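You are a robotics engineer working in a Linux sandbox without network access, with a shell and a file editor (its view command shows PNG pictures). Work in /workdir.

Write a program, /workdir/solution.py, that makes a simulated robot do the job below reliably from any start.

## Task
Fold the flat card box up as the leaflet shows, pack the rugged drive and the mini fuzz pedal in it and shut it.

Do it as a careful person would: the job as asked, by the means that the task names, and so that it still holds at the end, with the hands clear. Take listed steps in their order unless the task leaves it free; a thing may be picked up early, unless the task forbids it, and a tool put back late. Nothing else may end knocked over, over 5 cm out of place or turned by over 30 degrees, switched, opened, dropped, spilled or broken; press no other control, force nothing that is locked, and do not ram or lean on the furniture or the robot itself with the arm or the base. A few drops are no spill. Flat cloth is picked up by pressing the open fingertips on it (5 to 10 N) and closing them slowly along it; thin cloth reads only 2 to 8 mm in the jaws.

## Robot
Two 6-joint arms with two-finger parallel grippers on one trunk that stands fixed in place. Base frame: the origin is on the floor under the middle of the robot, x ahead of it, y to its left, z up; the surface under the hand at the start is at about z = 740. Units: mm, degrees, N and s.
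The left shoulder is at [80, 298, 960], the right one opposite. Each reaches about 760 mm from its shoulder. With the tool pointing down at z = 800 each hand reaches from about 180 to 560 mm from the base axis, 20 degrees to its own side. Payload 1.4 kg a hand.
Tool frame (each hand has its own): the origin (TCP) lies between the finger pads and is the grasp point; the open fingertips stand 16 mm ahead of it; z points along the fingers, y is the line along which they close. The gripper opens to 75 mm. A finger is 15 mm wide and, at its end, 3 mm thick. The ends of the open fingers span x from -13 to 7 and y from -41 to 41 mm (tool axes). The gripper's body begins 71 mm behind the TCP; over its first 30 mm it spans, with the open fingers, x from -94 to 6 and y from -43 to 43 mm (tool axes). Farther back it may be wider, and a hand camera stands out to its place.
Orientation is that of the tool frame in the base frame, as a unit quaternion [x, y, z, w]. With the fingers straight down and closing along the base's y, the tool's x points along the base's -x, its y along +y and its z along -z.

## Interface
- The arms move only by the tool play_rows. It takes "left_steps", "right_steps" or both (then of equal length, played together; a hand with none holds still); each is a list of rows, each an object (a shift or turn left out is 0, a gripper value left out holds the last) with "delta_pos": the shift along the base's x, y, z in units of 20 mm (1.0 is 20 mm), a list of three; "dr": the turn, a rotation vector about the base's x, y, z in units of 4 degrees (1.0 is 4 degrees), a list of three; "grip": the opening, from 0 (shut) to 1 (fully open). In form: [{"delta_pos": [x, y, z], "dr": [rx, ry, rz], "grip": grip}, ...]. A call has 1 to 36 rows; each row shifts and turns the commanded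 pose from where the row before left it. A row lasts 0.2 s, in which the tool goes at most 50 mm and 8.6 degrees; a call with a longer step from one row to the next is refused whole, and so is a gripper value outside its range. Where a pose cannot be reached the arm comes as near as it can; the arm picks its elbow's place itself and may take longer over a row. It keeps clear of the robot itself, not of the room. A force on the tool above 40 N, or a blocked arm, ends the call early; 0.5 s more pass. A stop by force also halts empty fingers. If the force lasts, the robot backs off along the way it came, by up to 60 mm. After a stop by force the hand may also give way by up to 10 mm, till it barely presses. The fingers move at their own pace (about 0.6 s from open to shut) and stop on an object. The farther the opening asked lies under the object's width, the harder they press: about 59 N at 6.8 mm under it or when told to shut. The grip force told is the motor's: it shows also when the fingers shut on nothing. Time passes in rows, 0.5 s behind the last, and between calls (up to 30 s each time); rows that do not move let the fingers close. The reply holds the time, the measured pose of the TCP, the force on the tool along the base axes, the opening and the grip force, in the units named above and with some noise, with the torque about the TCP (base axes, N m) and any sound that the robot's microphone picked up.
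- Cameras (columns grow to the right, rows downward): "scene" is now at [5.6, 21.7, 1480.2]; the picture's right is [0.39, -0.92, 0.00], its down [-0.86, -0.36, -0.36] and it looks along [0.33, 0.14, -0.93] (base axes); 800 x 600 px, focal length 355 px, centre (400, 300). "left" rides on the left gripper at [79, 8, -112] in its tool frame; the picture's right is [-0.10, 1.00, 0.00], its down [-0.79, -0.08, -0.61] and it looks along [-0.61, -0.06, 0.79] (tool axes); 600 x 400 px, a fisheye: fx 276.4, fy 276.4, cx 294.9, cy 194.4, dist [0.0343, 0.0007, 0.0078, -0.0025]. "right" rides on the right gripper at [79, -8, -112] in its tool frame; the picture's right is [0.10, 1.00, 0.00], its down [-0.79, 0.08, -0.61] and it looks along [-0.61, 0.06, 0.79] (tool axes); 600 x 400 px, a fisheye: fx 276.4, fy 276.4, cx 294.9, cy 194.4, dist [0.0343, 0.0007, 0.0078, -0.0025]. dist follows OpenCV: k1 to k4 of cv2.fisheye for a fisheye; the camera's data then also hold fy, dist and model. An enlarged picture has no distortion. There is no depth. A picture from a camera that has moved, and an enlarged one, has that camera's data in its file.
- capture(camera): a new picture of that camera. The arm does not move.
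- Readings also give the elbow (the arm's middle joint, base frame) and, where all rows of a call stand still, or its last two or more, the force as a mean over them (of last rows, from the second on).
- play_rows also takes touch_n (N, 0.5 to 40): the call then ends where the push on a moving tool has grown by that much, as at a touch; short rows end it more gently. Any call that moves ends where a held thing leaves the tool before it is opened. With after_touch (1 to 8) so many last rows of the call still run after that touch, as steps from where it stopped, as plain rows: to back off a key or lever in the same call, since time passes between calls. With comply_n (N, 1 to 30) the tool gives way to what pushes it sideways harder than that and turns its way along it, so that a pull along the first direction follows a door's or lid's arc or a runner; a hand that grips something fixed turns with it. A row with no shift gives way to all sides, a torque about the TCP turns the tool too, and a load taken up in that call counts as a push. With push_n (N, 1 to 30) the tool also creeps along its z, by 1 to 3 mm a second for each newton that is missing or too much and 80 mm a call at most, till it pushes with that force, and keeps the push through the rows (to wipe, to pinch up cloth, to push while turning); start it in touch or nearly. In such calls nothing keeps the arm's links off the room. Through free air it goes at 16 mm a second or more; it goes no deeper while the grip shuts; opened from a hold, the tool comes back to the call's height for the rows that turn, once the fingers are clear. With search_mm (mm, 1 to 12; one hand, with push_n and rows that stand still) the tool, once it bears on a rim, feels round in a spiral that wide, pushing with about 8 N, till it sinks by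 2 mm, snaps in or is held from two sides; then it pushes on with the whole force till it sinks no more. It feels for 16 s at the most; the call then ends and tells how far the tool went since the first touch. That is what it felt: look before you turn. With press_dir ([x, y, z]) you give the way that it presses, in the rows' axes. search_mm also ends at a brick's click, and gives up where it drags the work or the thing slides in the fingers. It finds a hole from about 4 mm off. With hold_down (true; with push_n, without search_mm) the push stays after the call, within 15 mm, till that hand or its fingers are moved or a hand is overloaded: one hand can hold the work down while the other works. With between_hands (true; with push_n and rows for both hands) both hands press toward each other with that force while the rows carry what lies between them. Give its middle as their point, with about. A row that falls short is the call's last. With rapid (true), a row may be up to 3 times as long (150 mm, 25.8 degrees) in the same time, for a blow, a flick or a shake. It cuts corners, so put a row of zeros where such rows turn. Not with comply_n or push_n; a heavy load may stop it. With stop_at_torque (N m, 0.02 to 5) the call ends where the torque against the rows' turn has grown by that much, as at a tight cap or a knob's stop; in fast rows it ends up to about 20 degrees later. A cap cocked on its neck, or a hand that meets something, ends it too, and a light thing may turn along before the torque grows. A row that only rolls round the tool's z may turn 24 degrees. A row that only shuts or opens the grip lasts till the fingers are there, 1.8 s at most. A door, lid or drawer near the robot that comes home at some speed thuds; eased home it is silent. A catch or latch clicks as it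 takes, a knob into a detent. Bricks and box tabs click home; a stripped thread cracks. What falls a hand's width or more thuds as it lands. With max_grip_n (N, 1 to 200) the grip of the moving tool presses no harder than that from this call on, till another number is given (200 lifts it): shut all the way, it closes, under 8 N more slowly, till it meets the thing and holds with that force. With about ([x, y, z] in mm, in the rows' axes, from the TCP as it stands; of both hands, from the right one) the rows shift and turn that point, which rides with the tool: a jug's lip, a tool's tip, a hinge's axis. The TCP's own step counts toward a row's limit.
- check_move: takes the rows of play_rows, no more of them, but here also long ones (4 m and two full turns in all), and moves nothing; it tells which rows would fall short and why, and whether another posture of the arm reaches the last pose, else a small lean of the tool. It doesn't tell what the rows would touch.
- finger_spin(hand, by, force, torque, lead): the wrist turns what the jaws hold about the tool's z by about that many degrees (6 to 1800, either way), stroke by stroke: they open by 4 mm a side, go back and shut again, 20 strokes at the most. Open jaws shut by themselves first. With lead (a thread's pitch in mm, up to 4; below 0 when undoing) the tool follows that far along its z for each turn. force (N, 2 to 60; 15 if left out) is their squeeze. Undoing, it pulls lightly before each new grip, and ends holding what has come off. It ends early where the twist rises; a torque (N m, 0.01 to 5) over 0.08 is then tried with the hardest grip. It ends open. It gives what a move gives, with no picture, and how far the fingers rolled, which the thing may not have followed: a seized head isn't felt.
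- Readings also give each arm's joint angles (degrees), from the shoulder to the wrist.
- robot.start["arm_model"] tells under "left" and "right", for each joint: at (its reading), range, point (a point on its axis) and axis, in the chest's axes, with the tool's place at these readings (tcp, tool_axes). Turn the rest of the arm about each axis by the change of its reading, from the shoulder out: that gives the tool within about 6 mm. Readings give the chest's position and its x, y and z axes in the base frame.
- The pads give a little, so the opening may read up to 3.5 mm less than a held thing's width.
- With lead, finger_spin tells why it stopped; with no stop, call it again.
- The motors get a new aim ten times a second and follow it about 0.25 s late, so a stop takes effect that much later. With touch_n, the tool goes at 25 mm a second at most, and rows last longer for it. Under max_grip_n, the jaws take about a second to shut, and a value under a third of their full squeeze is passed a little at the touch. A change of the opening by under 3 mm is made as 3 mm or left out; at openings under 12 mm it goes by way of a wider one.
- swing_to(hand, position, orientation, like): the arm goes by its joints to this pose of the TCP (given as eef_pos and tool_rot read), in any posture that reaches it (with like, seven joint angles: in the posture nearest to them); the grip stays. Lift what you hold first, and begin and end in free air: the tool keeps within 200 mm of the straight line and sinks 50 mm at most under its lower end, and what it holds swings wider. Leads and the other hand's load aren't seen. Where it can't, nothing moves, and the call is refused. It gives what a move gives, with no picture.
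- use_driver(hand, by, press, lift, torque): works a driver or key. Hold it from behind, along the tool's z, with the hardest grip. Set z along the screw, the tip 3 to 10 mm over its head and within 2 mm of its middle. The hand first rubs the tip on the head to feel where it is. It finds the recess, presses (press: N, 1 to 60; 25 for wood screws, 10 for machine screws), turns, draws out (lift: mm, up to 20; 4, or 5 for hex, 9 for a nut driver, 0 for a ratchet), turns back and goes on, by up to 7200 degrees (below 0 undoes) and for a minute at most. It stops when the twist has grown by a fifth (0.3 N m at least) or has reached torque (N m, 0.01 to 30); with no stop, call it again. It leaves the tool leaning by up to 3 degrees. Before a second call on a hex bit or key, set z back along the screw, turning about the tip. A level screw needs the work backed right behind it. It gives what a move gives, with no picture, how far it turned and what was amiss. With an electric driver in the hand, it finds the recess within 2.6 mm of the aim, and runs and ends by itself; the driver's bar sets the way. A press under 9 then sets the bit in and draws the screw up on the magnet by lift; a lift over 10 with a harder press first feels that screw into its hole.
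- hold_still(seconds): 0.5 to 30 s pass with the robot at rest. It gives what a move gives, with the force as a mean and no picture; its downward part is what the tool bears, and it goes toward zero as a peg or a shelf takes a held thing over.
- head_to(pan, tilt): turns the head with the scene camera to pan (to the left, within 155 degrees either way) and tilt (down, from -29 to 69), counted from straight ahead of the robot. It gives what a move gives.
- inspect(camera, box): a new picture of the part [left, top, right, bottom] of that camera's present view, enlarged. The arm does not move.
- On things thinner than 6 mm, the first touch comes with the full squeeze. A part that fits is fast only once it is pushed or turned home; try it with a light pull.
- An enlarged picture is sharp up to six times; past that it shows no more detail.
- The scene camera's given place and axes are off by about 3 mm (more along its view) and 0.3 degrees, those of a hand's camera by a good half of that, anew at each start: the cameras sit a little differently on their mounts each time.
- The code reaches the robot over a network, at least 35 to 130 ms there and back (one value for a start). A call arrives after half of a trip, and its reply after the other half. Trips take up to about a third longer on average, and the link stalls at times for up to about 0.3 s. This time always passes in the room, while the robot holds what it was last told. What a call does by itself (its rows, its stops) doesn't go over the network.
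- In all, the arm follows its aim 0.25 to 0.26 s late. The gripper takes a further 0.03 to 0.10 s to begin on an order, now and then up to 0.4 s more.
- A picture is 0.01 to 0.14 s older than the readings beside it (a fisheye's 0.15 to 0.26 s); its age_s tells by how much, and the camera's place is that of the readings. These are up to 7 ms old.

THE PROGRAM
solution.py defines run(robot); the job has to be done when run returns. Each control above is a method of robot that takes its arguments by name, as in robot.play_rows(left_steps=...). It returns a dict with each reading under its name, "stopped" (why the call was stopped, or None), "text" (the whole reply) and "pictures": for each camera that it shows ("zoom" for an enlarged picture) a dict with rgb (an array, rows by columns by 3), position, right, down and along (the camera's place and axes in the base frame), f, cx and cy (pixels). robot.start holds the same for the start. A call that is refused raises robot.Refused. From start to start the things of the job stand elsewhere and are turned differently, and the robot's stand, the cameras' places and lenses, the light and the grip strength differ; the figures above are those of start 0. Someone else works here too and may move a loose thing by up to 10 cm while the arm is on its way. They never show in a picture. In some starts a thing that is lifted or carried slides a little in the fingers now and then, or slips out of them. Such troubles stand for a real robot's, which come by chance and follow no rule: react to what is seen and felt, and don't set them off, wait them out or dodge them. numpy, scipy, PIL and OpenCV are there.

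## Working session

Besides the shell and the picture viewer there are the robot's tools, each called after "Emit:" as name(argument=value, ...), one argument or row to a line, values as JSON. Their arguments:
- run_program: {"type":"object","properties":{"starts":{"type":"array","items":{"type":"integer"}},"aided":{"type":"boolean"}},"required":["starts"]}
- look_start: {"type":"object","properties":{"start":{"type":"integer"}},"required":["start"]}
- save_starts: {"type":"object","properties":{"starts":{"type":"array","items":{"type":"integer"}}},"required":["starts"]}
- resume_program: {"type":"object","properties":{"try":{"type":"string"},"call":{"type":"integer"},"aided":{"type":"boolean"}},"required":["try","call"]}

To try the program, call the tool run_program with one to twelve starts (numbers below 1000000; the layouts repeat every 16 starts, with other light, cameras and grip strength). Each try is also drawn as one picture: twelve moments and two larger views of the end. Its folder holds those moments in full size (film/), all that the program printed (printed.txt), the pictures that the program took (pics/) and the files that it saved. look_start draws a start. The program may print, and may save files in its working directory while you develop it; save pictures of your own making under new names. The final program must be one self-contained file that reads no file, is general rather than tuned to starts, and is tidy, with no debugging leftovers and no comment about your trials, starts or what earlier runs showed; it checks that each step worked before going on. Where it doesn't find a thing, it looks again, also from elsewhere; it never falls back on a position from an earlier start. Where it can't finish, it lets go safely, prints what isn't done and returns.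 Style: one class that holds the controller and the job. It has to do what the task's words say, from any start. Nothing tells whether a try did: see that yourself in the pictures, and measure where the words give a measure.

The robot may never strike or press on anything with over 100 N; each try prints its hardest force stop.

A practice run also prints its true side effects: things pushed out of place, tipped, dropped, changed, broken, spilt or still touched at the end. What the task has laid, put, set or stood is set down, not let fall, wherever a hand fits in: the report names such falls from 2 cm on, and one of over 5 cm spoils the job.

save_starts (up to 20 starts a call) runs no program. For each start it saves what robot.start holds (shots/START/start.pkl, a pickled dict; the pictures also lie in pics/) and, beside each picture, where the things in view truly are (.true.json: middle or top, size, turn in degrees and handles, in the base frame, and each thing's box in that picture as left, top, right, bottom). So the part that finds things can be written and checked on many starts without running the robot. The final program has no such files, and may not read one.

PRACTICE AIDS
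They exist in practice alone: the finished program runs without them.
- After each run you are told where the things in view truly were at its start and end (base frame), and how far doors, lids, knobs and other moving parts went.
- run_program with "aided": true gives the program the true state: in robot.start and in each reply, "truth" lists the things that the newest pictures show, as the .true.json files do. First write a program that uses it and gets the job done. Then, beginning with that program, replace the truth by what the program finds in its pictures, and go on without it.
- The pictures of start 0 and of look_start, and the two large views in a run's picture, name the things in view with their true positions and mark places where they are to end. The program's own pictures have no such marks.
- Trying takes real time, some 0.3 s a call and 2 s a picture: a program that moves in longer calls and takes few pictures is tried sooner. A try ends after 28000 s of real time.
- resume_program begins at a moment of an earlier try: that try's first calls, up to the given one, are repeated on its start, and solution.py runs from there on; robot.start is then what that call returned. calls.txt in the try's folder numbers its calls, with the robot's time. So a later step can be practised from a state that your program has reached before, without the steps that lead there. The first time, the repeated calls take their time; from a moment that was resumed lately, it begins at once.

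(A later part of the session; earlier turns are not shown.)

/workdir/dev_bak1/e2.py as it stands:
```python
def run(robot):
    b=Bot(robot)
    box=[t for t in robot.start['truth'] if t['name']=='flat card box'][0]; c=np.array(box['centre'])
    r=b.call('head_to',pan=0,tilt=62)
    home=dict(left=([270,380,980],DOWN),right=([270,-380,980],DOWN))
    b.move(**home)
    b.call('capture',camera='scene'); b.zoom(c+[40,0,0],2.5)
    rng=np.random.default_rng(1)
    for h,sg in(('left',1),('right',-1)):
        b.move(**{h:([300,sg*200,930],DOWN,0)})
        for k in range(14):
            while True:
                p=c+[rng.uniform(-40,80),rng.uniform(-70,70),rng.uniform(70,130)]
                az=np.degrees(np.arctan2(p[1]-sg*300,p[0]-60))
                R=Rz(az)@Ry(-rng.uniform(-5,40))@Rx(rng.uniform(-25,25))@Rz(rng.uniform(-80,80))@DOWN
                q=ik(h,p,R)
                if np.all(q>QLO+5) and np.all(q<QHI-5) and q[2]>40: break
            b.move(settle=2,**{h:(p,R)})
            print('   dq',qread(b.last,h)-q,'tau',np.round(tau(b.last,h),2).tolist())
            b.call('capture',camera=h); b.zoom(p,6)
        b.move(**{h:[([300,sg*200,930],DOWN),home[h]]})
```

```bash
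cd /workdir && cat dev/e_run.py dev/b_card.py
```

```text
    # ---- the job

    def attempt(self, what, act, check, tries=3):
        """Repeat a step until a look with the hands clear shows it done."""
        self.step = what
        for _ in range(tries):
            try:
                act()
            except RuntimeError as trouble:
                print(f'{what}: {trouble}')
            self.withdraw()
            if check():
                return
        raise RuntimeError('it did not work')

    def survey(self):
        self.park(*HANDS)
        self.find_blank()
        for name in ITEMS:
            self.find_item(name)
        self.map_table()
        self.choose_bench()
        for hand in HANDS:
            self.calibrate(hand, VIEWS[:4])

    def make_room(self):
        def clear_of(name):
            self.find_box(PANELS)
            self.find_item(name)
            return not self.in_the_way(name)

        def on_bench():
            self.box = self.search(self.look(), 'card', box_solids({}), PANELS, self.bench, 300, 90)
            self.find_box(PANELS)
            return bool(np.all(abs(self.box - self.bench) < [7, 8, 3]))
        for name in sorted(ITEMS, key=lambda item: self.items[item][0]):
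            if self.in_the_way(name):
                self.attempt(f'moving the {name} aside', lambda: self.set_aside(name), lambda: clear_of(name), 6)
        self.attempt('sliding the blank within reach', self.drag_blank, on_bench, 4)
        for hand in HANDS:
            self.calibrate(hand, VIEWS[2:])

    def see_sides(self):
        camera = self.find_box(LID + FRONT)
        for part, hand in product((' side', ' front ear', ' back ear'), HANDS):
            self.folds[hand + part] = self.fluted_angle(camera, hand + part) or 0

    def raise_side(self, hand):
        def act():
            if self.folds[hand + ' side'] > 62:
                self.nudge_side(hand)
                return
            if self.folds[hand + ' side'] < 15:
                lifted = self.pry(hand, (0, SIGN[hand] * 135), -90 * SIGN[hand], 0, 18)
                self.withdraw()
                self.find_box(LID + FRONT)
                if not lifted:
                    return
            self.fold_side(hand)

        def check():
            self.see_sides()
            return self.folds[hand + ' side'] > 80
        self.attempt(f'folding the {hand} side up', act, check, 4)

    def turn_ears_in(self, hand):
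        ears = ((1, hand + ' back ear'), (-1, hand + ' front ear'))[::SIGN[hand]]

        def act():
            self.hold_floor(OTHER[hand], -8, -22 * SIGN[hand], 33, 15)
            for end, name in ears:
                if self.folds[name] < 70:
                    self.fold_ear(hand, end)

        def check():
            self.see_sides()
            return all(self.folds[name] >= 70 for _, name in ears)
        self.attempt(f'turning the {hand} ears in', act, check)

    def build_front(self):
        def act():
            if self.on_box(-157.7, 10)[0] > self.edge - 25:
                lifted = self.pry('left', (-157.7, 10), 0, -90, 34, 13)
                self.withdraw()
                self.find_box(LID)
                if not lifted:
                    return
            self.raise_front()

        def raised():
            self.folds.update(self.outlined_angles(self.find_box(LID), FRONT, front=range(0, 91, 5), top=range(0, 81, 8)))
            return self.folds['front'] > 30

        def locked():
            self.folds.update(front=89, top=85, inner=95)
            self.see_sides()
            return self.clicks > 0
        self.attempt('folding the front wall up', act, raised)
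        self.attempt('locking the front wall', self.lock_front, locked)

    def see_lid(self, back=(47,), lid=range(-6, 70, 3)):
        camera = self.find_box(TRAY, (50, 0, 50), 380)
        self.folds.update(self.outlined_angles(camera, LID, back=back, lid=lid))
        return camera

    def build_sides(self):
        for hand in HANDS:
            self.raise_side(hand)

    def build_ears(self):
        for hand in HANDS[::-1]:
            self.turn_ears_in(hand)
        for hand in HANDS:
            if self.folds[hand + ' side'] <= 80:
                self.raise_side(hand)

    def build_lid(self):
        self.attempt('bending the back wall', self.bend_back, self.see_lid)
        self.folds.update({'flap': 52, 'left wing': 100, 'right wing': 100, 'back': 46, 'lid': 5})
        self.attempt('folding the wings and the flap in', self.fold_lid_parts, self.see_lid)
        self.attempt('creasing the flap', self.crease_flap, self.see_lid)

    def fill(self):
        for name in ITEMS:
            def packed():
                self.see_lid()
                self.find_item(name)
                return self.is_packed(name)
            self.find_item(name)
            self.attempt(f'packing the {name}', lambda: self.pack(name), packed, 5)

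    def close(self):
        def shut():
            self.see_lid((48, 88), range(0, 93, 4))
            if self.folds['back'] + self.folds['lid'] < 140:
                self.see_lid()
                return False
            self.travel(left=self.spot((-25, 135, 75), lean(0, 0, -90), 75))
            self.folds.update(back=88, flap=86)
            self.folds.update(self.outlined_angles(self.hand_view('left'), ('lid', 'right side'), lid=range(70, 95, 2)))
            self.park('left')
            return self.folds['lid'] >= 88
        self.attempt('shutting the lid', self.shut_lid, shut, 4)

    def stages(self):
        return (self.survey, self.make_room, self.build_sides, self.build_ears, self.build_front, self.build_lid,
                self.fill, self.close)

# The blank, in the box's frame: x from the floor's middle toward the lid, y to the left, z up.
def both_sides(half):
    return half + [(x, -y) for x, y in half[::-1]]


def blank_panels():
    """name: (parent, point on the crease, axis of the crease, outline)."""
    panels = {
        'floor': (None, None, None, both_sides([(66.6, 91.4), (-66.6, 91.4)])),
        'front': ('floor', (-66.6, 0), (0, 1), both_sides([(-66.6, 93.4), (-110.5, 93.4)])),
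        'top': ('front', (-109.8, 0), (0, 1), both_sides([(-110.5, 89.5), (-116.4, 89.5)])),
        'inner': ('top', (-116.4, 0), (0, 1), both_sides([(-116.4, 89.3), (-157.7, 86.4)])),
        'back': ('floor', (66.6, 0), (0, -1), both_sides([(110.5, 92), (66.6, 92)])),
        'lid': ('back', (109.6, 0), (0, -1), both_sides([(233.6, 88), (110.5, 88)])),
        'flap': ('lid', (232.6, 0), (0, -1), both_sides([(268.6, 72), (233.6, 83)])),
    }
    for hand, s in SIGN.items():
        def own(outline):
            return [(x, s * y) for x, y in outline[::s]]
        panels[hand + ' tab'] = ('inner', (-157.7, 0), (0, 1), own(
            [(-157.7, 68), (-160.7, 66), (-160.7, 35), (-157.7, 33)]))
        panels[hand + ' side'] = ('floor', (0, s * 91.4), (s, 0), own(
            [(64, 91.4), (64, 135), (-64, 135), (-64, 91.4)]))
        panels[hand + ' front ear'] = (hand + ' side', (-63.1, 0), (0, 1), own(
            [(-64, 95), (-64, 133.4), (-99.5, 133.4), (-119.3, 123), (-119.3, 95)]))
        panels[hand + ' back ear'] = (hand + ' side', (63.1, 0), (0, -1), own(
            [(115, 95), (115, 123), (94.5, 133.4), (64, 133.4), (64, 95)]))
        panels[hand + ' wing'] = ('lid', (0, s * 87.1), (s, 0), own(
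            [(227.5, 87.1), (214, 122.6), (156, 122.6), (145, 118), (134, 112), (124.5, 104), (118.5, 95),
             (116.5, 87.1)]))
    return panels


PANELS = blank_panels()
LID = ('back', 'lid', 'flap', 'left wing', 'right wing')
FRONT = ('front', 'top', 'inner', 'left tab', 'right tab')
TRAY = ('floor', 'front', 'left side', 'right side')
FLUTE = 7.66
ITEMS = {'drive': (95, 53, 17), 'pedal': (92, 40, 20)}


def folded(name, folds, points=(0, 0, 0)):
    """Where points of a panel, given as on the flat blank, lie with these fold angles; and the panel's axes."""
    points, axes = np.asarray(points, float), np.eye(3)
    while name != 'floor':
        parent, crease, axis, _ = PANELS[name]
        swing, pivot = turn(folds.get(name, 0) * np.array([*axis, 0])), np.array([*crease, CARD / 2])
        points, axes, name = (points - pivot) @ swing.T + pivot, swing @ axes, parent
    return points, axes


def prism(outline, *heights):
    return np.array([(x, y, z) for x, y in outline for z in heights], float)


def box_solids(folds):
    return {name: folded(name, folds, prism(panel[3], 0, CARD))[0] for name, panel in PANELS.items()}


def item_solids(name):
    length, width, height = ITEMS[name]
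    return {name: prism(both_sides([(length / 2, width / 2), (-length / 2, width / 2)]), 2, height)}


def placed(pose, points):
    """From the frame of a thing at pose (x, y, heading) on the table into the base frame."""
    return np.asarray(points) @ rz(pose[2]).T + [pose[0], pose[1], TABLE]


def unplaced(pose, points):
    return (np.asarray(points) - [pose[0], pose[1], TABLE]) @ rz(pose[2])


def cast(points, eye):
    """Where the lines of sight through these points meet the plane z = 0."""
    return eye[:2] + (points[..., :2] - eye[:2]) * eye[2] / (eye[2] - points[..., 2:])


def outward(steps):
    return steps[:, ::-1] * [1, -1] / (np.linalg.norm(steps, axis=1)[:, None] + 1e-9)


def silhouette(solids, names, eye):
    """Points where the named convex solids stand against open table, and the outline's direction at each."""
    rims = {name: corners[cv2.convexHull(np.float32(cast(corners, eye)), returnPoints=False)[:, 0]]
            for name, corners in solids.items()}
    points, ways = [], []
    for name in names:
        for a, b in zip(rims[name], np.roll(rims[name], -1, 0)):
            length = np.linalg.norm(b - a)
            for run in np.arange(2.5, length - 2, 4):
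                ways.append((b - a) / length)
                points.append(a + run * ways[-1])
    points, ways = np.array(points), np.array(ways)
    flat = cast(points, eye)
    beside = flat + np.array([1, 4, 7])[:, None, None] * outward(cast(points + ways, eye) - flat)
    clear = np.ones(len(points), bool)
    for rim in rims.values():
        rim = cast(rim, eye)
        normals = outward(np.roll(rim, -1, 0) - rim)
        clear &= (beside @ normals.T > (rim * normals).sum(1)).any(2).all(0)
    return points[clear], ways[clear]


def finger_reach(axes, way, depth):
    """How far the shut fingers stand out from their tip along a direction, within depth of the tip."""
    return max((axes @ [x, y, -up]) @ way for up in (0, depth)
               for x in (6.2 + 0.07 * up, -6.2 - 0.7 * up) for y in (3 + 0.3 * up, -3 - 0.3 * up))


def lean(tilt, toward, spin=0):
    """Tool axes: spun about the vertical, then tilted so that the fingers point toward that heading."""
    return rz(toward) @ ry(-tilt) @ rz(spin - toward) @ DOWN

BENCH = np.array([386.0, 72, 0])
ELBOW_ROOM = prism(both_sides([(125, 150), (45, 195), (0, 195), (-45, 195), (-125, 150)]), 0)
# Postures from which a hand sights the blank: place over the bench, then tilt, roll and spin of the tool.
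VIEWS = ((0, 70, 130, 20, 0, 0), (20, 70, 80, 25, -25, 80), (40, 20, 70, 40, 0, 0), (0, 0, 80, 30, 15, -80),
         (-20, 90, 60, 10, -20, 30), (40, 60, 70, 20, 20, -30), (-50, 40, 70, 10, -15, -40), (60, 60, 70, 30, 10, 60))
```

```bash
cd /workdir && cat dev/c_ctrl.py dev/z_dev.py
```

```text
class BoxPacker:
    def __init__(self, robot):
        self.robot = robot
        self.now = robot.start
        self.clicks = 0
        self.aim = {hand: self.read_pose(hand) for hand in HANDS}
        self.opening = {hand: 75.0 for hand in HANDS}
        self.push = {hand: np.zeros(3) for hand in HANDS}
        self.planned, self.commanded, self.sent = {}, {}, {}
        self.way = {hand: np.zeros(6) for hand in HANDS}
        self.drag = {hand: np.ones(6) for hand in HANDS}
        self.doubt = {hand: np.diag([0.3] * 3 + [0.01] * 3 + [0.1**2] * 6) for hand in HANDS}
        self.eased = {hand: True for hand in HANDS}
        self.errors = {hand: np.zeros(15) for hand in HANDS}
        self.sightings = {hand: [] for hand in HANDS}
        self.scene_shift = np.zeros(3)
        self.overview = self.box = self.bench = self.room = self.edge = None
        self.items = {}
        self.step = 'finding the things'
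        self.folds = {name: 0.0 for name in PANELS if name != 'floor'}

    # ---- readings

    def call(self, name, **arguments):
        reply = getattr(self.robot, name)(**arguments)
        if 'left_eef_pos' in reply:
            self.now = reply
        self.clicks += reply['text'].count('click')
        return reply

    def read_pose(self, hand):
        return np.array(self.now[hand + '_eef_pos']), Rotation.from_quat(self.now[hand + '_tool_rot']).as_matrix()

    def joints(self, hand):
        told = np.delete(self.now[hand + '_joint angles'], 2)
        fine = inverse(hand, *self.read_pose(hand))
        return fine if np.all(abs(fine - told) < 1) else told

    def true_tcp(self, hand, q, way, errors):
        tcp, axes = forward(hand, q + errors[:6] - BACKLASH * way)
        return tcp + errors[6:9], axes

    def tip(self, hand):
        """Where the point between the fingertips truly is, and the tool's axes."""
        tcp, axes = self.true_tcp(hand, self.joints(hand), self.way[hand], self.errors[hand])
        return tcp + axes @ TCP_TO_TIP, axes

    def joints_for(self, hand, tip, axes):
        errors = self.errors[hand]
        return inverse(hand, tip - axes @ TCP_TO_TIP - errors[6:9], axes) - errors[:6]

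    def reaches(self, hand, tip, axes, margin=3):
        q = self.joints_for(hand, tip, axes)
        return bool(np.all(q > JOINT_LOW + margin) and np.all(q < JOINT_HIGH - margin) and q[2] > 22 + 2 * margin
                    and body_gap(tip, axes) > 2 * margin)

    def bearing(self, hand, at):
        return atand(at[1] - SIGN[hand] * 300, at[0] - 60)

    def leaning(self, hand, points, least=0):
        """The tool leaning along the arm just enough to reach all these points."""
        bearing = self.bearing(hand, np.mean(points, 0))
        for tilt in range(least, 51, 5):
            axes = lean(tilt, bearing, bearing)
            if all(self.reaches(hand, point, axes, 7) for point in points):
                return axes
        return None

    # ---- motion

    def lead(self, hand, q, way, push):
        """How far each joint's command must lie ahead of it to overcome its friction and to give the push."""
        ahead = friction(q) * self.drag[hand] * way
        if push.any():
            ahead += np.degrees(np.degrees(jacobian(hand, q).T @ push) / 1000 / STIFFNESS)
        return ahead

    def learn(self, hand, wanted, way):
        """Kalman update of the commanded pose and the joints' friction from where a free move ended."""
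        q = self.joints(hand)
        tcp, axes = forward(hand, q)
        ahead = [forward(hand, q + step) for step in 0.01 * np.eye(6)]
        rates = np.array([np.r_[at - tcp, turn_of(turned @ axes.T)] for at, turned in ahead]).T / 0.01
        slid = abs(way) == 1
        model = np.c_[np.linalg.inv(rates), -np.diag(friction(q) * way)][slid]
        noise = np.diag(np.array([0.12, 0.2, 0.25, 0.3, 0.2, 0.2])[slid]**2)
        gain = self.doubt[hand] @ model.T @ np.linalg.inv(model @ self.doubt[hand] @ model.T + noise)
        change = gain @ np.clip(q - wanted, -2.5, 2.5)[slid]
        self.doubt[hand] -= gain @ model @ self.doubt[hand]
        self.aim[hand] = self.aim[hand][0] + change[:3], turn(change[3:6]) @ self.aim[hand][1]
        self.drag[hand] += change[6:]

    def move(self, speed=40, spin=25, free=False, by_joints=False, options=None, **paths):
        """Take the hands through their waypoints together; speed and spin are in mm and degrees a second.

        A waypoint holds any of: at (fingertip), axes, gap (opening, mm) and push (force, N)."""
        paths = {hand: path if isinstance(path, list) else [path] for hand, path in paths.items()}
        state, track = {}, {hand: [] for hand in paths}
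        for hand in paths:
            at, axes = self.planned[hand][:2] if self.push[hand].any() else self.tip(hand)
            state[hand] = dict(at=at, axes=axes, gap=self.opening[hand], push=self.push[hand])
        for k in range(max(map(len, paths.values()))):
            goals = {hand: {**state[hand], **(path[k] if k < len(path) else {})} for hand, path in paths.items()}
            seconds = 0
            for hand, goal in goals.items():
                seconds = max(seconds, np.linalg.norm(goal['at'] - state[hand]['at']) / speed, goal.pop('seconds', 0),
                              np.linalg.norm(turn_of(goal['axes'] @ state[hand]['axes'].T)) / spin,
                              abs(goal['gap'] - state[hand]['gap']) / 100,
                              np.linalg.norm(goal['push'] - state[hand]['push']) / 25)
            count = max(1, int(np.ceil(seconds / 0.2 - 0.2)))
            for hand, goal in goals.items():
                old = state[hand]
                swing = turn_of(goal['axes'] @ old['axes'].T)
                ends = [self.joints_for(hand, end['at'], end['axes']) for end in (old, goal)]
                for part in np.arange(1, count + 1) / count:
                    at, gap, push = (old[key] + part * (goal[key] - old[key]) for key in ('at', 'gap', 'push'))
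                    q = (ends[0] + part * (ends[1] - ends[0]) if by_joints
                         else self.joints_for(hand, at, turn(part * swing) @ old['axes']))
                    if not (np.all(q > JOINT_LOW - 2) and np.all(q < JOINT_HIGH + 2)):
                        raise RuntimeError(f'the {hand} hand does not reach {np.round(at)} {q}')
                    track[hand].append((q, gap, push))
            state = goals
        for steps in track.values():
            steps += steps[-1:] * (2 if speed > 80 else 1 if free else 0)
        try:
            self.play(track, free, options or {})
        except RuntimeError:
            self.push = {hand: np.zeros(3) for hand in HANDS}
            raise
        for hand, goal in state.items():
            self.planned[hand] = goal['at'], goal['axes'], track[hand][-1][0]

    def play(self, track, free, options):
        """Send joint tracks as rows, each joint led by its friction. An idle arm is eased into its friction."""
        commands, ends = {}, {}
        count = max(map(len, track.values()))
        for hand in HANDS:
            q = self.joints(hand)
            if hand in track:
                slack, way = self.way[hand], np.zeros(6)
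                last = q - BACKLASH * slack
                if self.push[hand].any():
                    last, way = self.planned[hand][2], slack * (not self.eased[hand])
                commands[hand] = []
                for q, gap, push in track[hand]:
                    way, slack = (np.clip(old + (q - last) / 0.08, -1, 1) for old in (way, slack))
                    last, motor = q, q + BACKLASH * slack
                    commands[hand].append((motor + self.lead(hand, q, way, push), gap))
                ends[hand] = motor, way
                self.way[hand], self.push[hand], self.eased[hand] = slack, push, False
            elif not self.eased[hand]:
                commands[hand] = [(q + self.lead(hand, q, np.zeros(6), self.push[hand]), self.opening[hand])] * count
                self.eased[hand] = True
        self.commanded.update({hand: commands[hand][-1] for hand in commands})
        if self.send(commands, options) and free:
            for hand in ends:
                self.learn(hand, *ends[hand])

    def rows_for(self, commands):
        """The rows that take the commanded poses through these joint angles, and which command each row serves."""
        rows, served = {hand: [] for hand in commands}, []
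        for k, together in enumerate(zip(*commands.values())):
            steps = {}
            for hand, (q, gap) in zip(commands, together):
                tcp, axes = forward(hand, np.clip(q, JOINT_LOW + 0.5, JOINT_HIGH - 0.5))
                while body_gap(tcp + axes @ TCP_TO_TIP, axes, max(gap, self.opening[hand])) < 5:
                    tcp[0] += 1
                steps[hand] = tcp - self.aim[hand][0], turn_of(axes @ self.aim[hand][1].T), gap
                self.aim[hand] = tcp, axes
            parts = 1 + int(max(max(np.linalg.norm(shift) / 49, np.linalg.norm(swing) / 8.5)
                                for shift, swing, _ in steps.values()))
            for hand, (shift, swing, gap) in steps.items():
                row = dict(delta_pos=(shift / parts / 20).tolist(), dr=(swing / parts / 4).tolist())
                if gap != self.sent.get(hand):
                    row['grip'] = float(np.clip(gap / 75, 0, 1))
                    self.opening[hand] = self.sent[hand] = gap
                rows[hand] += [row] * parts
            served += [k] * parts
        return rows, served

    def send(self, commands, options):
        """Play joint commands; tells whether all went as commanded."""
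        rows, served = self.rows_for(commands)
        whole = True
        for first in range(0, len(served), 36):
            reply = self.call('play_rows', **{hand + '_steps': rows[hand][first:first + 36] for hand in rows}, **options)
            if reply['stopped']:
                for hand in HANDS:
                    self.aim[hand], self.eased[hand] = self.read_pose(hand), False
                    self.doubt[hand] += np.diag([30.0] * 3 + [1.0] * 3 + [0] * 6)
                self.sent = {}
                if 'left the tool' not in reply['stopped']:
                    raise RuntimeError(reply['stopped'])
                # Card that gives way in the jaws also counts as a lost thing; callers check their grip themselves.
                row = re.search(r'row (\d+)', reply['stopped'])
                done = served[min(first + (int(row[1]) if row else 36), len(served)) - 1]
                self.send({hand: commands.get(hand, [self.commanded[hand]] * (served[-1] + 1))[done:] for hand in HANDS},
                          options)
                return False
            for hand in rows:
                self.doubt[hand] += np.diag([0.15] * 3 + [0.001] * 3 + [0] * 6)
                if hand + ' hand out of reach' in reply['text']:
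                    self.anchor(hand)
                    whole = False
        return whole

    def anchor(self, hand):
        """After rows that fell short the commanded pose is unknown: command the present one outright."""
        tcp, axes = self.aim[hand] = self.read_pose(hand)
        self.eased[hand] = False
        try:
            self.call('swing_to', hand=hand, position=tcp.tolist(), like=list(self.now[hand + '_joint angles']),
                      orientation=Rotation.from_matrix(axes).as_quat().tolist())
        except self.robot.Refused:
            self.doubt[hand] += np.diag([100.0] * 3 + [9.0] * 3 + [0] * 6)

    def go(self, hand, at, axes, gap=None, speed=60, spin=30, by_joints=False, within=None, push=None):
        """Move through free air; with within, correct until the fingertip is that near."""
        point = dict(at=np.asarray(at, float), axes=axes, gap=self.opening[hand] if gap is None else gap,
                     push=np.zeros(3))
        self.move(speed, spin, True, by_joints, **{hand: dict(point)})
        for _ in range(3 if within else 0):
            if np.linalg.norm(self.tip(hand)[0] - at) < within:
                break
            self.move(speed, spin, True, **{hand: dict(point, seconds=0.4)})

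    def follow(self, hand, points, within=3.5, most=6, speed=20):
        """Go through waypoints against a load, pushing up to most N harder where the fingertip stays behind."""
        extra = 0
        for point in points:
            way = point.pop('way', point['push'])
            way = way / np.linalg.norm(way)
            for _ in range(4):
                self.move(speed, **{hand: dict(point, push=point['push'] + extra * way)})
                lack = (point['at'] + FLEX * self.push[hand] - self.tip(hand)[0]) @ way
                extra = np.clip(extra + np.clip(0.2 * lack, -1.5, 1.5), 0.5 - point['push'] @ way, most)
                if lack < within:
                    break

    def travel(self, **spots):
        self.move(150, 40, True, True, **spots)

    def rise(self, hand, height=85):
        """Take the push off and go straight up, drawing in as far as the arm's reach needs."""
        at, axes = self.tip(hand)
        above = np.r_[at[:2], max(at[2], TABLE + height)]
        for _ in range(20):
            if not self.joints_for(hand, above, axes)[2] > 24:
                above -= rz(self.bearing(hand, at)) @ [5, 0, 0]
        self.move(80, 25, **{hand: [dict(at=at, axes=axes, push=0 * UP), dict(at=above)]})

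    def width(self, hand):
        return self.now[hand + '_gripper_width']

    def park(self, *hands):
        self.move(200, 40, True, True, **{hand: dict(at=PARKED[hand], axes=DOWN) for hand in hands})

    def withdraw(self, height=110):
        """Let go, rise clear and take both hands out of the head's view."""
        busy = [hand for hand in HANDS if np.linalg.norm(self.tip(hand)[0] - PARKED[hand]) > 60]
        for hand in sorted(busy, key=lambda name: -self.push[name][2]):
            if 1 < self.width(hand) < 70:
                self.move(**{hand: [dict(gap=min(self.width(hand) + 35, 75)), dict(seconds=0.4)]})
            self.rise(hand, height)
            self.park(hand)

    # ---- the box's frame

    def on_box(self, x, y, z=0.0):
        return placed(self.box, [x, y, z])

    def in_box(self, point):
        return unplaced(self.box, point)

    def spot(self, at, axes, gap=0, finger=0, push=(0, 0, 0), **more):
        """A waypoint from the box's frame; finger +1 or -1 puts that one of the open fingers at the point."""
        axes = rz(self.box[2]) @ axes
        return dict(at=self.on_box(*at) - finger * gap / 2 * axes[:, 1], axes=axes, gap=gap,
                    push=rz(self.box[2]) @ push, **more)


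STRICT=False; WATCH={}; TRIES=None
import sys, pickle, base64, traceback, zlib
np.set_printoptions(precision=1, suppress=True, linewidth=220)
SHORT={'left side':'ls','right side':'rs','left front ear':'lf','right front ear':'rf','left back ear':'lb','right back ear':'rb','front wall':'F','wall top':'T','inner wall':'I','back wall':'B','lid':'L','lid flap':'fl','left lid wing':'lw','right lid wing':'rw'}
def hull(h,q,g=0):
    L,A=links(h,q); M=MIRROR if h=='right' else np.eye(3); f=M@rz(-q[0])@ry(q[1]+q[2]+q[3]-180)@[40,0,0]; t=L[4]+A@TCP_TO_TIP
    S=[(L[2],40),(L[3],40),(L[2]+f,45),(L[3]+f,45),((L[2]+L[3])/2+f,45),(.25*L[1]+.75*L[2],35)]+[(t+A@p,r) for p,r in (([-41,0,-145],36),([-65,0,-102],45),([-18,0,-102],45),([-25,g/2,-60],28),([-5,g/2,-25],14),([82,SIGN[h]*8,-128],28),([-25,-g/2,-60],28),([-5,-g/2,-25],14))]
    return np.array([p for p,r in S]),np.array([r for p,r in S])
def clearance(ql,qr,gl=0,gr=0):
    (a,ra),(b,rb)=hull('left',ql,gl),hull('right',qr,gr); g=np.linalg.norm(a[:,None]-b,axis=2)-ra[:,None]-rb
    return round(g.min()),*map(int,np.unravel_index(g.argmin(),g.shape))
class Dev(BoxPacker):
    def clear(self,track):
        n=max(map(len,track.values())); out=[]
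        for lead in (0,1):
            def row(h,k):
                q,g,p=track[h][k] if h in track else (self.joints(h),self.opening[h],self.push[h])
                w=np.clip((q-(track[h][k-1][0] if k else self.joints(h)))/.08,-1,1) if h in track else np.zeros(6)
                return q+lead*self.lead(h,q,w,p),g
            out.append(min(clearance(l[0],r[0],l[1],r[1]) for l,r in ((row('left',k),row('right',k)) for k in range(n))))
        return out
    def play(self,track,*a):
        c=self.clear(track)
        if c[0][0]<12 or c[1][0]<0: self.note('CLEAR',c)
        return super().play(track,*a)
    def __init__(self, robot):
        super().__init__(robot)
        self.n=0; self.truth={t['name']:t for t in robot.start.get('truth') or []}; self.states={}; self.shots=[]
        self.out=open('log.txt','w'); self.seen={}; self.done=[]
        if STATE:
            self.__dict__.update(pickle.loads(zlib.decompress(base64.b64decode(STATE))))
            if self.room is not None: self.room=np.float32(self.room)
    def note(self,*a):
        print(self.n,*[round(x,1) if isinstance(x,float) else x for x in a],file=self.out,flush=True)
    def dump(self,full=False):
        d={k:v for k,v in self.__dict__.items() if k not in('robot','now','out','states','shots')}
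        if d['room'] is not None: d['room']=np.uint8(np.clip(d['room'],0,80)) if full else None
        if d['overview']: d['overview']={k:v for k,v in d['overview'].items() if np.ndim(v)<2 or k=='axes'}
        return pickle.dumps(d)
    def mark(self,name):
        self.states[name]=(self.n,self.dump(True)); pickle.dump(self.states,open('states.pkl','wb')); self.note('=== MARK',name,'t',self.now['t'])
    def call(self,name,**kw):
        r=super().call(name,**kw); self.n+=1
        if r['stopped']: self.note('STOPPED',r['stopped'])
        extra=[l for l in r['text'].split('\n') if not l.startswith(('t:','left_','right_','left joints','right joints','chest','head pan','taken','stops so far','stopped in')) and 'times; it has' not in l]
        if extra: self.note('TEXT',extra)
        if STRICT and (r['stopped'] and 'left the tool' not in r['stopped'] or 'leant' in r['text'] or 'out of reach' in r['text']): raise RuntimeError('stop')
        if r.get('pictures'):
            self.seen={t['name']:t for t in r.get('truth') or []}; self.truth.update(self.seen)
            for k,c in r['pictures'].items():
                self.shots.append(dict(n=self.n,cam=k,truth=self.seen,now={a:b for a,b in self.now.items() if a not in('pictures','truth','text')},state=self.dump()))
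            pickle.dump(self.shots,open('shots.pkl','wb'))
        return r
    def move(self,*a,**kw):
        super().move(*a,**kw); r=self.now
        if VERBOSE:
            for h in HANDS:
                if h in kw:
                    w=[x for x in (kw[h] if isinstance(kw[h],list) else [kw[h]]) if 'at' in x]
                    p=self.tip(h)[0]; B=rz(self.box[2]) if self.box is not None else np.eye(3)
                    self.note('  mv',sys._getframe(1).f_code.co_name,h[0],self.in_box(p) if self.box is not None else p,'err',(p-w[-1]['at'])@B if w else '','F',np.array(r[h+'_ft_force'])@B,'w',r[h+'_gripper_width'])
        if sys._getframe(1).f_code.co_name in WATCH: self.snap('',*WATCH[sys._getframe(1).f_code.co_name])
    def attempt(self,what,act,check,*a):
        def act2():
            self.k=getattr(self,'k',0)+1; self.mark(f'a{self.k}'); self.note('TRY',what)
            try: act()
            except RuntimeError as e: self.note('TROUBLE',[(f.name,f.lineno) for f in traceback.extract_tb(e.__traceback__)][1:],repr(e)); self.snap('trouble'); raise
        def check2():
            ok=check(); self.note('CHECK',what,ok if not isinstance(ok,dict) else 'pic',self.versus()); return ok
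        return super().attempt(what,act2,check2,*([TRIES] if TRIES else a))
    def versus(self):
        N={'front wall':'front','wall top':'top','inner wall':'inner','back wall':'back','lid flap':'flap','left lid wing':'left wing','right lid wing':'right wing'}
        out=[]
        for k,v in SHORT.items():
            t=self.truth.get('flat card box '+k); e=self.folds[N.get(k,k)]
            if t and (abs(t['now'])>2 or e): out.append(f"{v}={t['now']:.0f}/{e:.0f}")
        b=self.truth.get('flat card box')
        if b and self.box is not None: out.append(f"box {self.box} err {self.box-[*b['centre'][:2],b['yaw']+90]} t{b['tilt']}")
        return ' '.join(out)
    def job(self,until=None):
        for stage in self.stages():
            n=stage.__name__
            if n in self.done: continue
            self.mark(n)
            if n==until: return
            stage(); self.done.append(n)
    def tell(self,full=False):
        b=self.seen.get('flat card box'); now={SHORT[k[14:]]:round(t['now']) for k,t in sorted(self.seen.items()) if k[14:] in SHORT}
        if b: now['box']=f"{[int(x) for x in b['centre']]},{b['yaw']+90:.0f},t{b['tilt']}"
        old=self.__dict__.setdefault('told',{}); out=' '.join(f'{k}={v}' for k,v in now.items() if v!=(0 if full else old.get(k,0))); old.update(now); return out
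    def fin(self,h,finger=0):
        p,A=self.tip(h); return self.in_box(p+finger*A[:,1]*self.now[h+'_gripper_width']/2),np.array(self.now[h+'_ft_force'])@rz(self.box[2])
    def cheat(self):
        self.look(self.on_box(0,0,20),330); t=self.seen.get('flat card box')
        if t: self.box=np.array([*t['centre'][:2],t['yaw']+90])+self.off
        self.note('CHEAT',self.tell(True))
    def peek(self,at=(0,0,20),span=330):
        self.look(self.on_box(*at),span); return self.tell()
    def snap(self,label='',at=(0,0,20),span=330,cam=None,box=None):
        if cam and box: self.call('inspect',camera=cam,box=box)
        elif cam: self.call('capture',camera=cam)
        else: self.look(self.on_box(*at),span)
        self.note('SNAP',label,self.tell())

def run(robot):
    d=Dev(robot)
    try: experiment(d)
    except Exception as e: d.note('EXC',[(f.name,f.lineno) for f in traceback.extract_tb(e.__traceback__)][1:],repr(e)); print('EXC')
    d.mark('end')
```

```bash
cd /workdir && cat dev/c_see.py; cat dev/e2.py; cat dev/show.sh dev/logs.sh
```

```text
    # ---- pictures

    def picture(self, reply, name):
        camera = dict(reply['pictures'][name])
        u, _, v = np.linalg.svd(np.array([camera['right'], camera['down'], camera['along']]).T)
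        camera.update(axes=u @ v, position=np.array(camera['position'], float))
        rgb = camera['rgb'].astype(np.float32)
        camera['light'] = rgb.mean(-1)
        red, green, blue = np.moveaxis(rgb, -1, 0) / (camera['light'] + 15)
        camera.update(card=red - blue, pedal=blue - green, drive=red - green + rgb[..., 0] / 200,
                      scale=camera['f'] / (camera['position'][2] - TABLE) * 0.9)
        return camera

    def look(self, at=None, span=300):
        """A picture from the head: the whole view, or an enlarged one span mm high round a point."""
        if at is None:
            camera = self.overview = self.picture(self.call('capture', camera='scene'), 'scene')
        else:
            view = self.overview
            half = np.clip(span / 2 * view['f'] / ((at - view['position']) @ view['axes'][:, 2]), 50, 290)
            half = np.array([half * 4 / 3, half])
            middle = np.clip(project(view, at), half, [800, 600] - half)
            frame = [int(value) for value in (*(middle - half), *(middle + half))]
            camera = self.picture(self.call('inspect', camera='scene', box=frame), 'zoom')
        return dict(camera, position=camera['position'] + self.scene_shift)

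    def from_above(self, camera, image):
        """The picture as a map of the table, indexed like MAP."""
        pixels = np.float32(project(camera, MAP))
        return cv2.remap(cv2.GaussianBlur(image, (0, 0), 1.5 * camera['scale']), pixels, None, cv2.INTER_LINEAR,
                         borderMode=cv2.BORDER_REPLICATE)

    def search(self, camera, tint, solids, names, pose, reach, sweep):
        """The pose within reach mm and sweep degrees at which a thing's outline stands out best."""
        slopes = np.array(np.gradient(self.from_above(camera, camera[tint])))
        slopes /= np.linalg.norm(slopes, axis=0) + 0.03
        near = np.linalg.norm(MAP[..., :2] - pose[:2], axis=2) < reach
        best = -np.inf, pose
        for heading in pose[2] + np.arange(-sweep, sweep + 1, 3):
            eye = unplaced([*pose[:2], heading], camera['position'])
            points, ways = silhouette(solids, names, eye)
            flat = cast(points, eye)
            normals = outward(cast(points + ways, eye) - flat)
            cells = np.rint(rz(heading)[:2, :2] @ flat.T / CELL).astype(int)
            half, scores = abs(cells).max(), 0
            for slope, parts in zip(slopes, rz(heading)[:2, :2] @ normals.T):
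                kernel = np.zeros((2 * half + 1,) * 2, np.float32)
                np.add.at(kernel, tuple(cells + half), -parts / len(parts))
                scores += cv2.filter2D(slope, -1, kernel)[near]
            if scores.max() > best[0]:
                best = scores.max(), np.array([*MAP[near][scores.argmax(), :2], heading])
        return best[1]

    def fit_rim(self, camera, tint, outline, place, count, radii):
        """Fit count numbers, with which place(numbers, points) lays an outline on the picture's edges.

        Gives the numbers, how many of the outline's points agree, and the numbers' covariance."""
        numbers = np.zeros(count)
        for radius in radii:
            rim, ways = outline
            pixels = project(camera, place(numbers, rim))
            normals = -outward(project(camera, place(numbers, rim + ways)) - pixels)
            steps = np.arange(-radius - 3, radius + 3.1, 0.5)
            lines = pixels[:, None] + normals[:, None] * steps[:, None]
            drop = np.nan_to_num(-gaussian_filter1d(sample(camera[tint], lines, np.nan), 1.5, axis=1, order=1))
            drop *= np.roll(sample(camera['light'], lines), -5, 1) > 30
            best = drop[:, 6:-6].argmax(1) + 6
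            before, peak, after = (drop[np.arange(len(best)), best + k] for k in (-1, 0, 1))
            found = (peak > 0.02) & (peak > before) & (peak > after)
            if found.sum() < 20:
                return numbers, 0, None
            offset = steps[best] + 0.25 * (before - after) / (before - 2 * peak + after - 1e-9)
            edges, normals, rim = (pixels + normals * offset[:, None])[found], normals[found], rim[found]
            fit = least_squares(
                lambda x: np.r_[((project(camera, place(x, rim)) - edges) * normals).sum(1), 0.02 * x],
                numbers, loss='cauchy', f_scale=radius / 8)
            numbers = fit.x
        agreeing = int((abs(fit.fun[:-count]) < max(0.8, 1.1 * camera['scale'])).sum())
        return numbers, agreeing, np.linalg.inv(fit.jac.T @ fit.jac)

    def locate(self, camera, tint, solids, names, pose, reach, sweep, give=lambda points: 0):
        """A thing's pose, the share of its outline that the picture bears out, and how far the outline had to give.

        give(points) is the one way in which the outline may differ from the solids'."""
        pose = self.search(camera, tint, solids, names, pose, reach, sweep)
        outline = silhouette(solids, names, unplaced(pose, camera['position']))
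        radii = [round(max(camera['scale'], 0.8) * radius) for radius in (9, 5, 3)]
        change, agreeing, _ = self.fit_rim(
            camera, tint, outline, lambda x, points: placed(pose + x[:3], points + x[3] * give(points)), 4, radii)
        return pose + change[:3], agreeing / len(outline[0]), change[3]

    def fluted_angle(self, camera, name):
        """A panel's fold angle, from where the flutes in its cut edge show; None if they don't."""
        corners = np.array(PANELS[name][3])
        runs = [np.linspace(a, b, int(abs(b[0] - a[0]))) for a, b in zip(corners, corners[1:])
                if abs(b[0] - a[0]) > 1.5 * abs(b[1] - a[1])]
        edge = np.concatenate(runs)
        shifts = np.arange(-3.75, 3.8, 0.75) if 'ear' in name else np.zeros(1)
        rows = np.array([[np.c_[edge, np.full(len(edge), z + shift)] for shift in shifts] for z in (0.75, 2.25)])
        angles, scores = np.arange(-30.0, 140), []
        for angle in angles:
            points = placed(self.box, folded(name, {**self.folds, name: angle}, rows)[0])
            low, high = np.log(sample(camera['light'], project(camera, points)) + 10)
            waves = np.exp(2j * np.pi * edge[:, 0] / FLUTE)
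            parts = np.cumsum([len(run) for run in runs[:-1]])
            strength = sum(abs(part @ (wave - wave.mean()))
                           for part, wave in zip(np.split(high - low, parts, 1), np.split(waves, parts)))
            scores.append((strength * (1 - 0.03 * abs(shifts))).max() / len(edge))
        self.score = max(scores), max(s for a, s in zip(angles, scores) if abs(a - angles[np.argmax(scores)]) > 12)
        return angles[np.argmax(scores)] if max(scores) > 0.17 else None

    def outlined_angles(self, camera, names, **ranges):
        """The fold angles, from their ranges, with which the named panels' outline fits the picture best."""
        eye = self.in_box(camera['position'])
        tint = cv2.GaussianBlur(camera['card'], (0, 0), camera['scale'])

        def score(angles):
            points, ways = silhouette(box_solids({**self.folds, **dict(zip(ranges, angles))}), names, eye)
            pixels = project(camera, placed(self.box, points))
            normals = 2 * camera['scale'] * outward(project(camera, placed(self.box, points + ways)) - pixels)
            contrast = sample(tint, pixels + normals, np.nan) - sample(tint, pixels - normals, np.nan)
            return np.nansum(np.tanh(contrast / 0.3) - 0.35)
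        return dict(zip(ranges, max(product(*ranges.values()), key=score)))

    def hand_view(self, hand):
        """A picture from a hand, placed where that camera truly is as far as the arm's errors are known."""
        self.call('hold_still', seconds=0.5)
        camera = self.picture(self.call('capture', camera=hand), hand)
        tcp, axes = forward(hand, self.joints(hand))
        camera['arm'] = self.joints(hand), self.way[hand].copy(), (camera['position'] - tcp) @ axes, axes.T @ camera['axes']
        camera['position'], camera['axes'] = self.camera_pose(hand, camera['arm'], self.errors[hand])
        return camera

    def camera_pose(self, hand, arm, errors):
        q, way, mount, mount_axes = arm
        tcp, axes = self.true_tcp(hand, q, way, errors)
        return tcp + axes @ (mount + errors[9:12]), axes @ turn(errors[12:]) @ mount_axes

    def sight_blank(self, hand):
        """Learn the arm's errors from where its camera sees the flat blank."""
        camera = self.hand_view(hand)
        eye = camera['position']
        rim, ways = silhouette(box_solids({}), PANELS, self.in_box(eye))
        first = np.zeros(3)
        if len(self.sightings[hand]) < 2:
            warmth = cv2.GaussianBlur(np.clip(camera['card'], 0, 0.7), (0, 0), 3)
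            inner, outer = (placed(self.box, rim + side * np.cross(ways, UP))[::2] - eye for side in (-9, 9))
            grid = np.stack(np.meshgrid(*[np.arange(-8, 8.1, 2)] * 3), -1).reshape(-1, 3)
            first = max(grid, key=lambda x: np.nansum(sample(warmth, project(camera, inner @ turn(x) + eye), np.nan)
                                                      - sample(warmth, project(camera, outer @ turn(x) + eye), np.nan)))

        def place(x, points):
            return (placed(self.box, points) - eye - x[:3]) @ turn(first + x[3:]) + eye
        x, agreeing, spread = self.fit_rim(camera, 'card', (rim, ways), place, 6, (20, 14, 9, 6, 4, 4))
        if agreeing < 70:
            return
        weight = np.linalg.cholesky(np.linalg.inv(spread + np.diag([0.6**2] * 3 + [0.17**2] * 3))).T
        self.sightings[hand].append((camera['arm'], eye + x[:3], turn(first + x[3:]) @ camera['axes'], weight))
        self.fit_errors(hand)

    def fit_errors(self, hand):
        usual = np.array([1, 1.5, 1.5, 4, 4, 4, 6, 6, 2, 1.7, 1.7, 1.7, 0.2, 0.2, 0.2])

        def misfit(errors):
            parts = [errors / usual]
            for arm, position, axes, weight in self.sightings[hand]:
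                at, model_axes = self.camera_pose(hand, arm, errors)
                parts.append(weight @ np.r_[position - at, turn_of(axes @ model_axes.T)])
            return np.concatenate(parts)
        self.errors[hand] = least_squares(misfit, self.errors[hand], loss='soft_l1', f_scale=2).x

    def calibrate(self, hand, views):
        """Sight the flat blank from several postures; sightings count only if the blank lay still meanwhile."""
        s, known = SIGN[hand], len(self.sightings[hand])
        for _ in range(3):
            before = self.box
            for x, y, z, tilt, roll, spin in views:
                at = placed(self.bench, [x, s * y, z])
                for more in range(0, 51 - tilt, 10):
                    axes = rz(self.bearing(hand, at)) @ ry(-tilt - more) @ rx(s * roll) @ rz(s * spin) @ DOWN
                    if self.reaches(hand, at, axes, 8):
                        self.travel(**{hand: dict(at=at, axes=axes, gap=0)})
                        self.sight_blank(hand)
                        break
            self.park(hand)
            self.find_box(PANELS)
            if abs(self.box - before).max() < 3 and len(self.sightings[hand]) > known + len(views) / 2:
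                return
            del self.sightings[hand][known:]
            self.fit_errors(hand)
        raise RuntimeError(f'the {hand} hand does not see the blank')

    # ---- finding things

    def find_blank(self):
        solids = box_solids({})
        for pan, tilt in ((10, 62), (30, 55), (-15, 55)):
            self.call('head_to', pan=pan, tilt=tilt)
            self.box = self.search(self.look(), 'card', solids, PANELS, np.array([430.0, 100, 0]), 450, 180)
            self.box, share, height = self.locate(self.look(self.on_box(50, 0), 560), 'card', solids, PANELS, self.box,
                                                  30, 6, lambda points: UP)
            if share > 0.45:
                self.scene_shift[2] -= height
                return
        raise RuntimeError('the flat box is not to be seen')

    def find_box(self, names, middle=(50, 0, 0), span=430):
        """Find the box again by the named panels, whose fold angles are certain; gives the picture."""
        solids = box_solids(self.folds)
        for _ in range(3):
            camera = self.look(self.on_box(*middle), span)
            pose, share, _ = self.locate(camera, 'card', solids, names, self.box, 50, 21)
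            self.note('box', pose, share)
            if share > 0.45:
                self.box = pose
                return camera
            self.box = self.search(self.look(self.on_box(*middle), 800), 'card', solids, names, self.box, 160, 60)
        raise RuntimeError('the box is not to be seen')

    def find_item(self, name):
        """Look for an item with the head, then with the hands from over the table."""
        solids = item_solids(name)
        near, reach = (self.items[name], 200) if name in self.items else (np.array([440.0, 0, 0]), 350)
        for reach in (reach, 450):
            pose = self.search(self.look(), name, solids, solids, near, reach, 90)
            if self.sight_item(name, self.look(placed(pose, [0, 0, 0]), 260), pose, 30):
                return
        for hand, x in product(HANDS[::-1], (300, 430)):
            at = np.array([x, 60 + SIGN[hand] * 230, TABLE + 200])
            self.travel(**{hand: dict(at=at, axes=self.leaning(hand, [at]), gap=75)})
            found = self.sight_item(name, self.hand_view(hand), np.r_[at[:2], 0], 250)
            self.park(hand)
            if found:
                return
        raise RuntimeError(f'the {name} is not to be seen')

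    def sight_item(self, name, camera, pose, reach):
        solids = item_solids(name)
        pose = self.search(camera, name, solids, solids, pose, reach, 90)
        pose, share, growth = self.locate(camera, name, solids, solids, pose, 20, 9,
                                          lambda points: points * [2, 2, 0] / ITEMS[name])
        self.note('item', name, pose, int(100*share), growth)
        seen = share > 0.5 and abs(growth) < 2.5
        if seen:
            self.items[name] = pose
        return seen

    def item_area(self, name):
        return placed(self.items[name], item_solids(name)[name])

    def map_table(self):
        """Find the table's near edge and how much room there is at each place between the things that stay."""
        camera = self.look(np.array([430.0, 40, TABLE]), 800)
        card, pedal, light = (self.from_above(camera, camera[tint]) for tint in ('card', 'pedal', 'light'))
        blank = [placed(self.box, corners) for corners in box_solids({}).values()]
        loose = covered(blank, 12) | covered(map(self.item_area, ITEMS), 33)
        beside = covered(blank, 40) & ~loose
        slopes = np.gradient(np.log(light + 20))
        steps = np.median(slopes[0][:, abs(MAP[0, :, 1] - 50) < 300], axis=1)
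        self.edge = MAP[np.where(MAP[:, 0, 0] < self.box[0], steps, 0).argmax(), 0, 0]
        odd = (np.hypot(card - np.median(card[beside]), pedal - np.median(pedal[beside])) > 0.2) | (np.hypot(*slopes) > 0.09)
        odd = cv2.morphologyEx(np.uint8(odd & ~loose & (MAP[..., 0] > self.edge + 10)), cv2.MORPH_OPEN, np.ones((2, 2)))
        self.room = distances(odd == 0)

    def choose_bench(self):
        """The pose for the work: near where both hands reach best, and clear of other things."""
        corners = np.concatenate([*box_solids({}).values(), ELBOW_ROOM])

        def cost(pose):
            room = sample(self.room, on_map(placed(pose, corners)))
            return np.linalg.norm(pose - BENCH) + 3 * np.maximum(12 - room, 0).sum()
        self.bench = min((BENCH + [x, y, 0] for x in range(-16, 1, 4) for y in range(0, 21, 5)), key=cost)
WATCH=dict(tuck_flap=((0,0,50),230)); TRIES=1
def experiment(d):
    d.see_lid(); d.close()
#!/bin/bash
# show.sh [n pictures] [cols] [scale] [start]: log after the first mark + montage of the last n pictures
cd /workdir; d=$(ls -d runs/*${4:+_start$4} | tail -1); echo $d $(date +%H:%M); grep -Ev " sight |${X:-zzzz}" $d/log.txt | tail -${L:-70}
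python3 dev/mont.py ${2:-3} ${3:-0.6} $(ls $d/pics/*.png | tail -${1:-6})
#!/bin/bash
# logs.sh N : the last N runs' logs without move traces
cd /workdir; for d in $(ls -d runs/* | tail -${1:-1}); do echo "## $d"; grep -Ev " mv |MARK|SNAP|${X:-zzzz}" $d/log.txt | grep -E "${G:-.}" | cut -c1-${W:-230} | tail -${L:-40}; done; date +%H:%M
```

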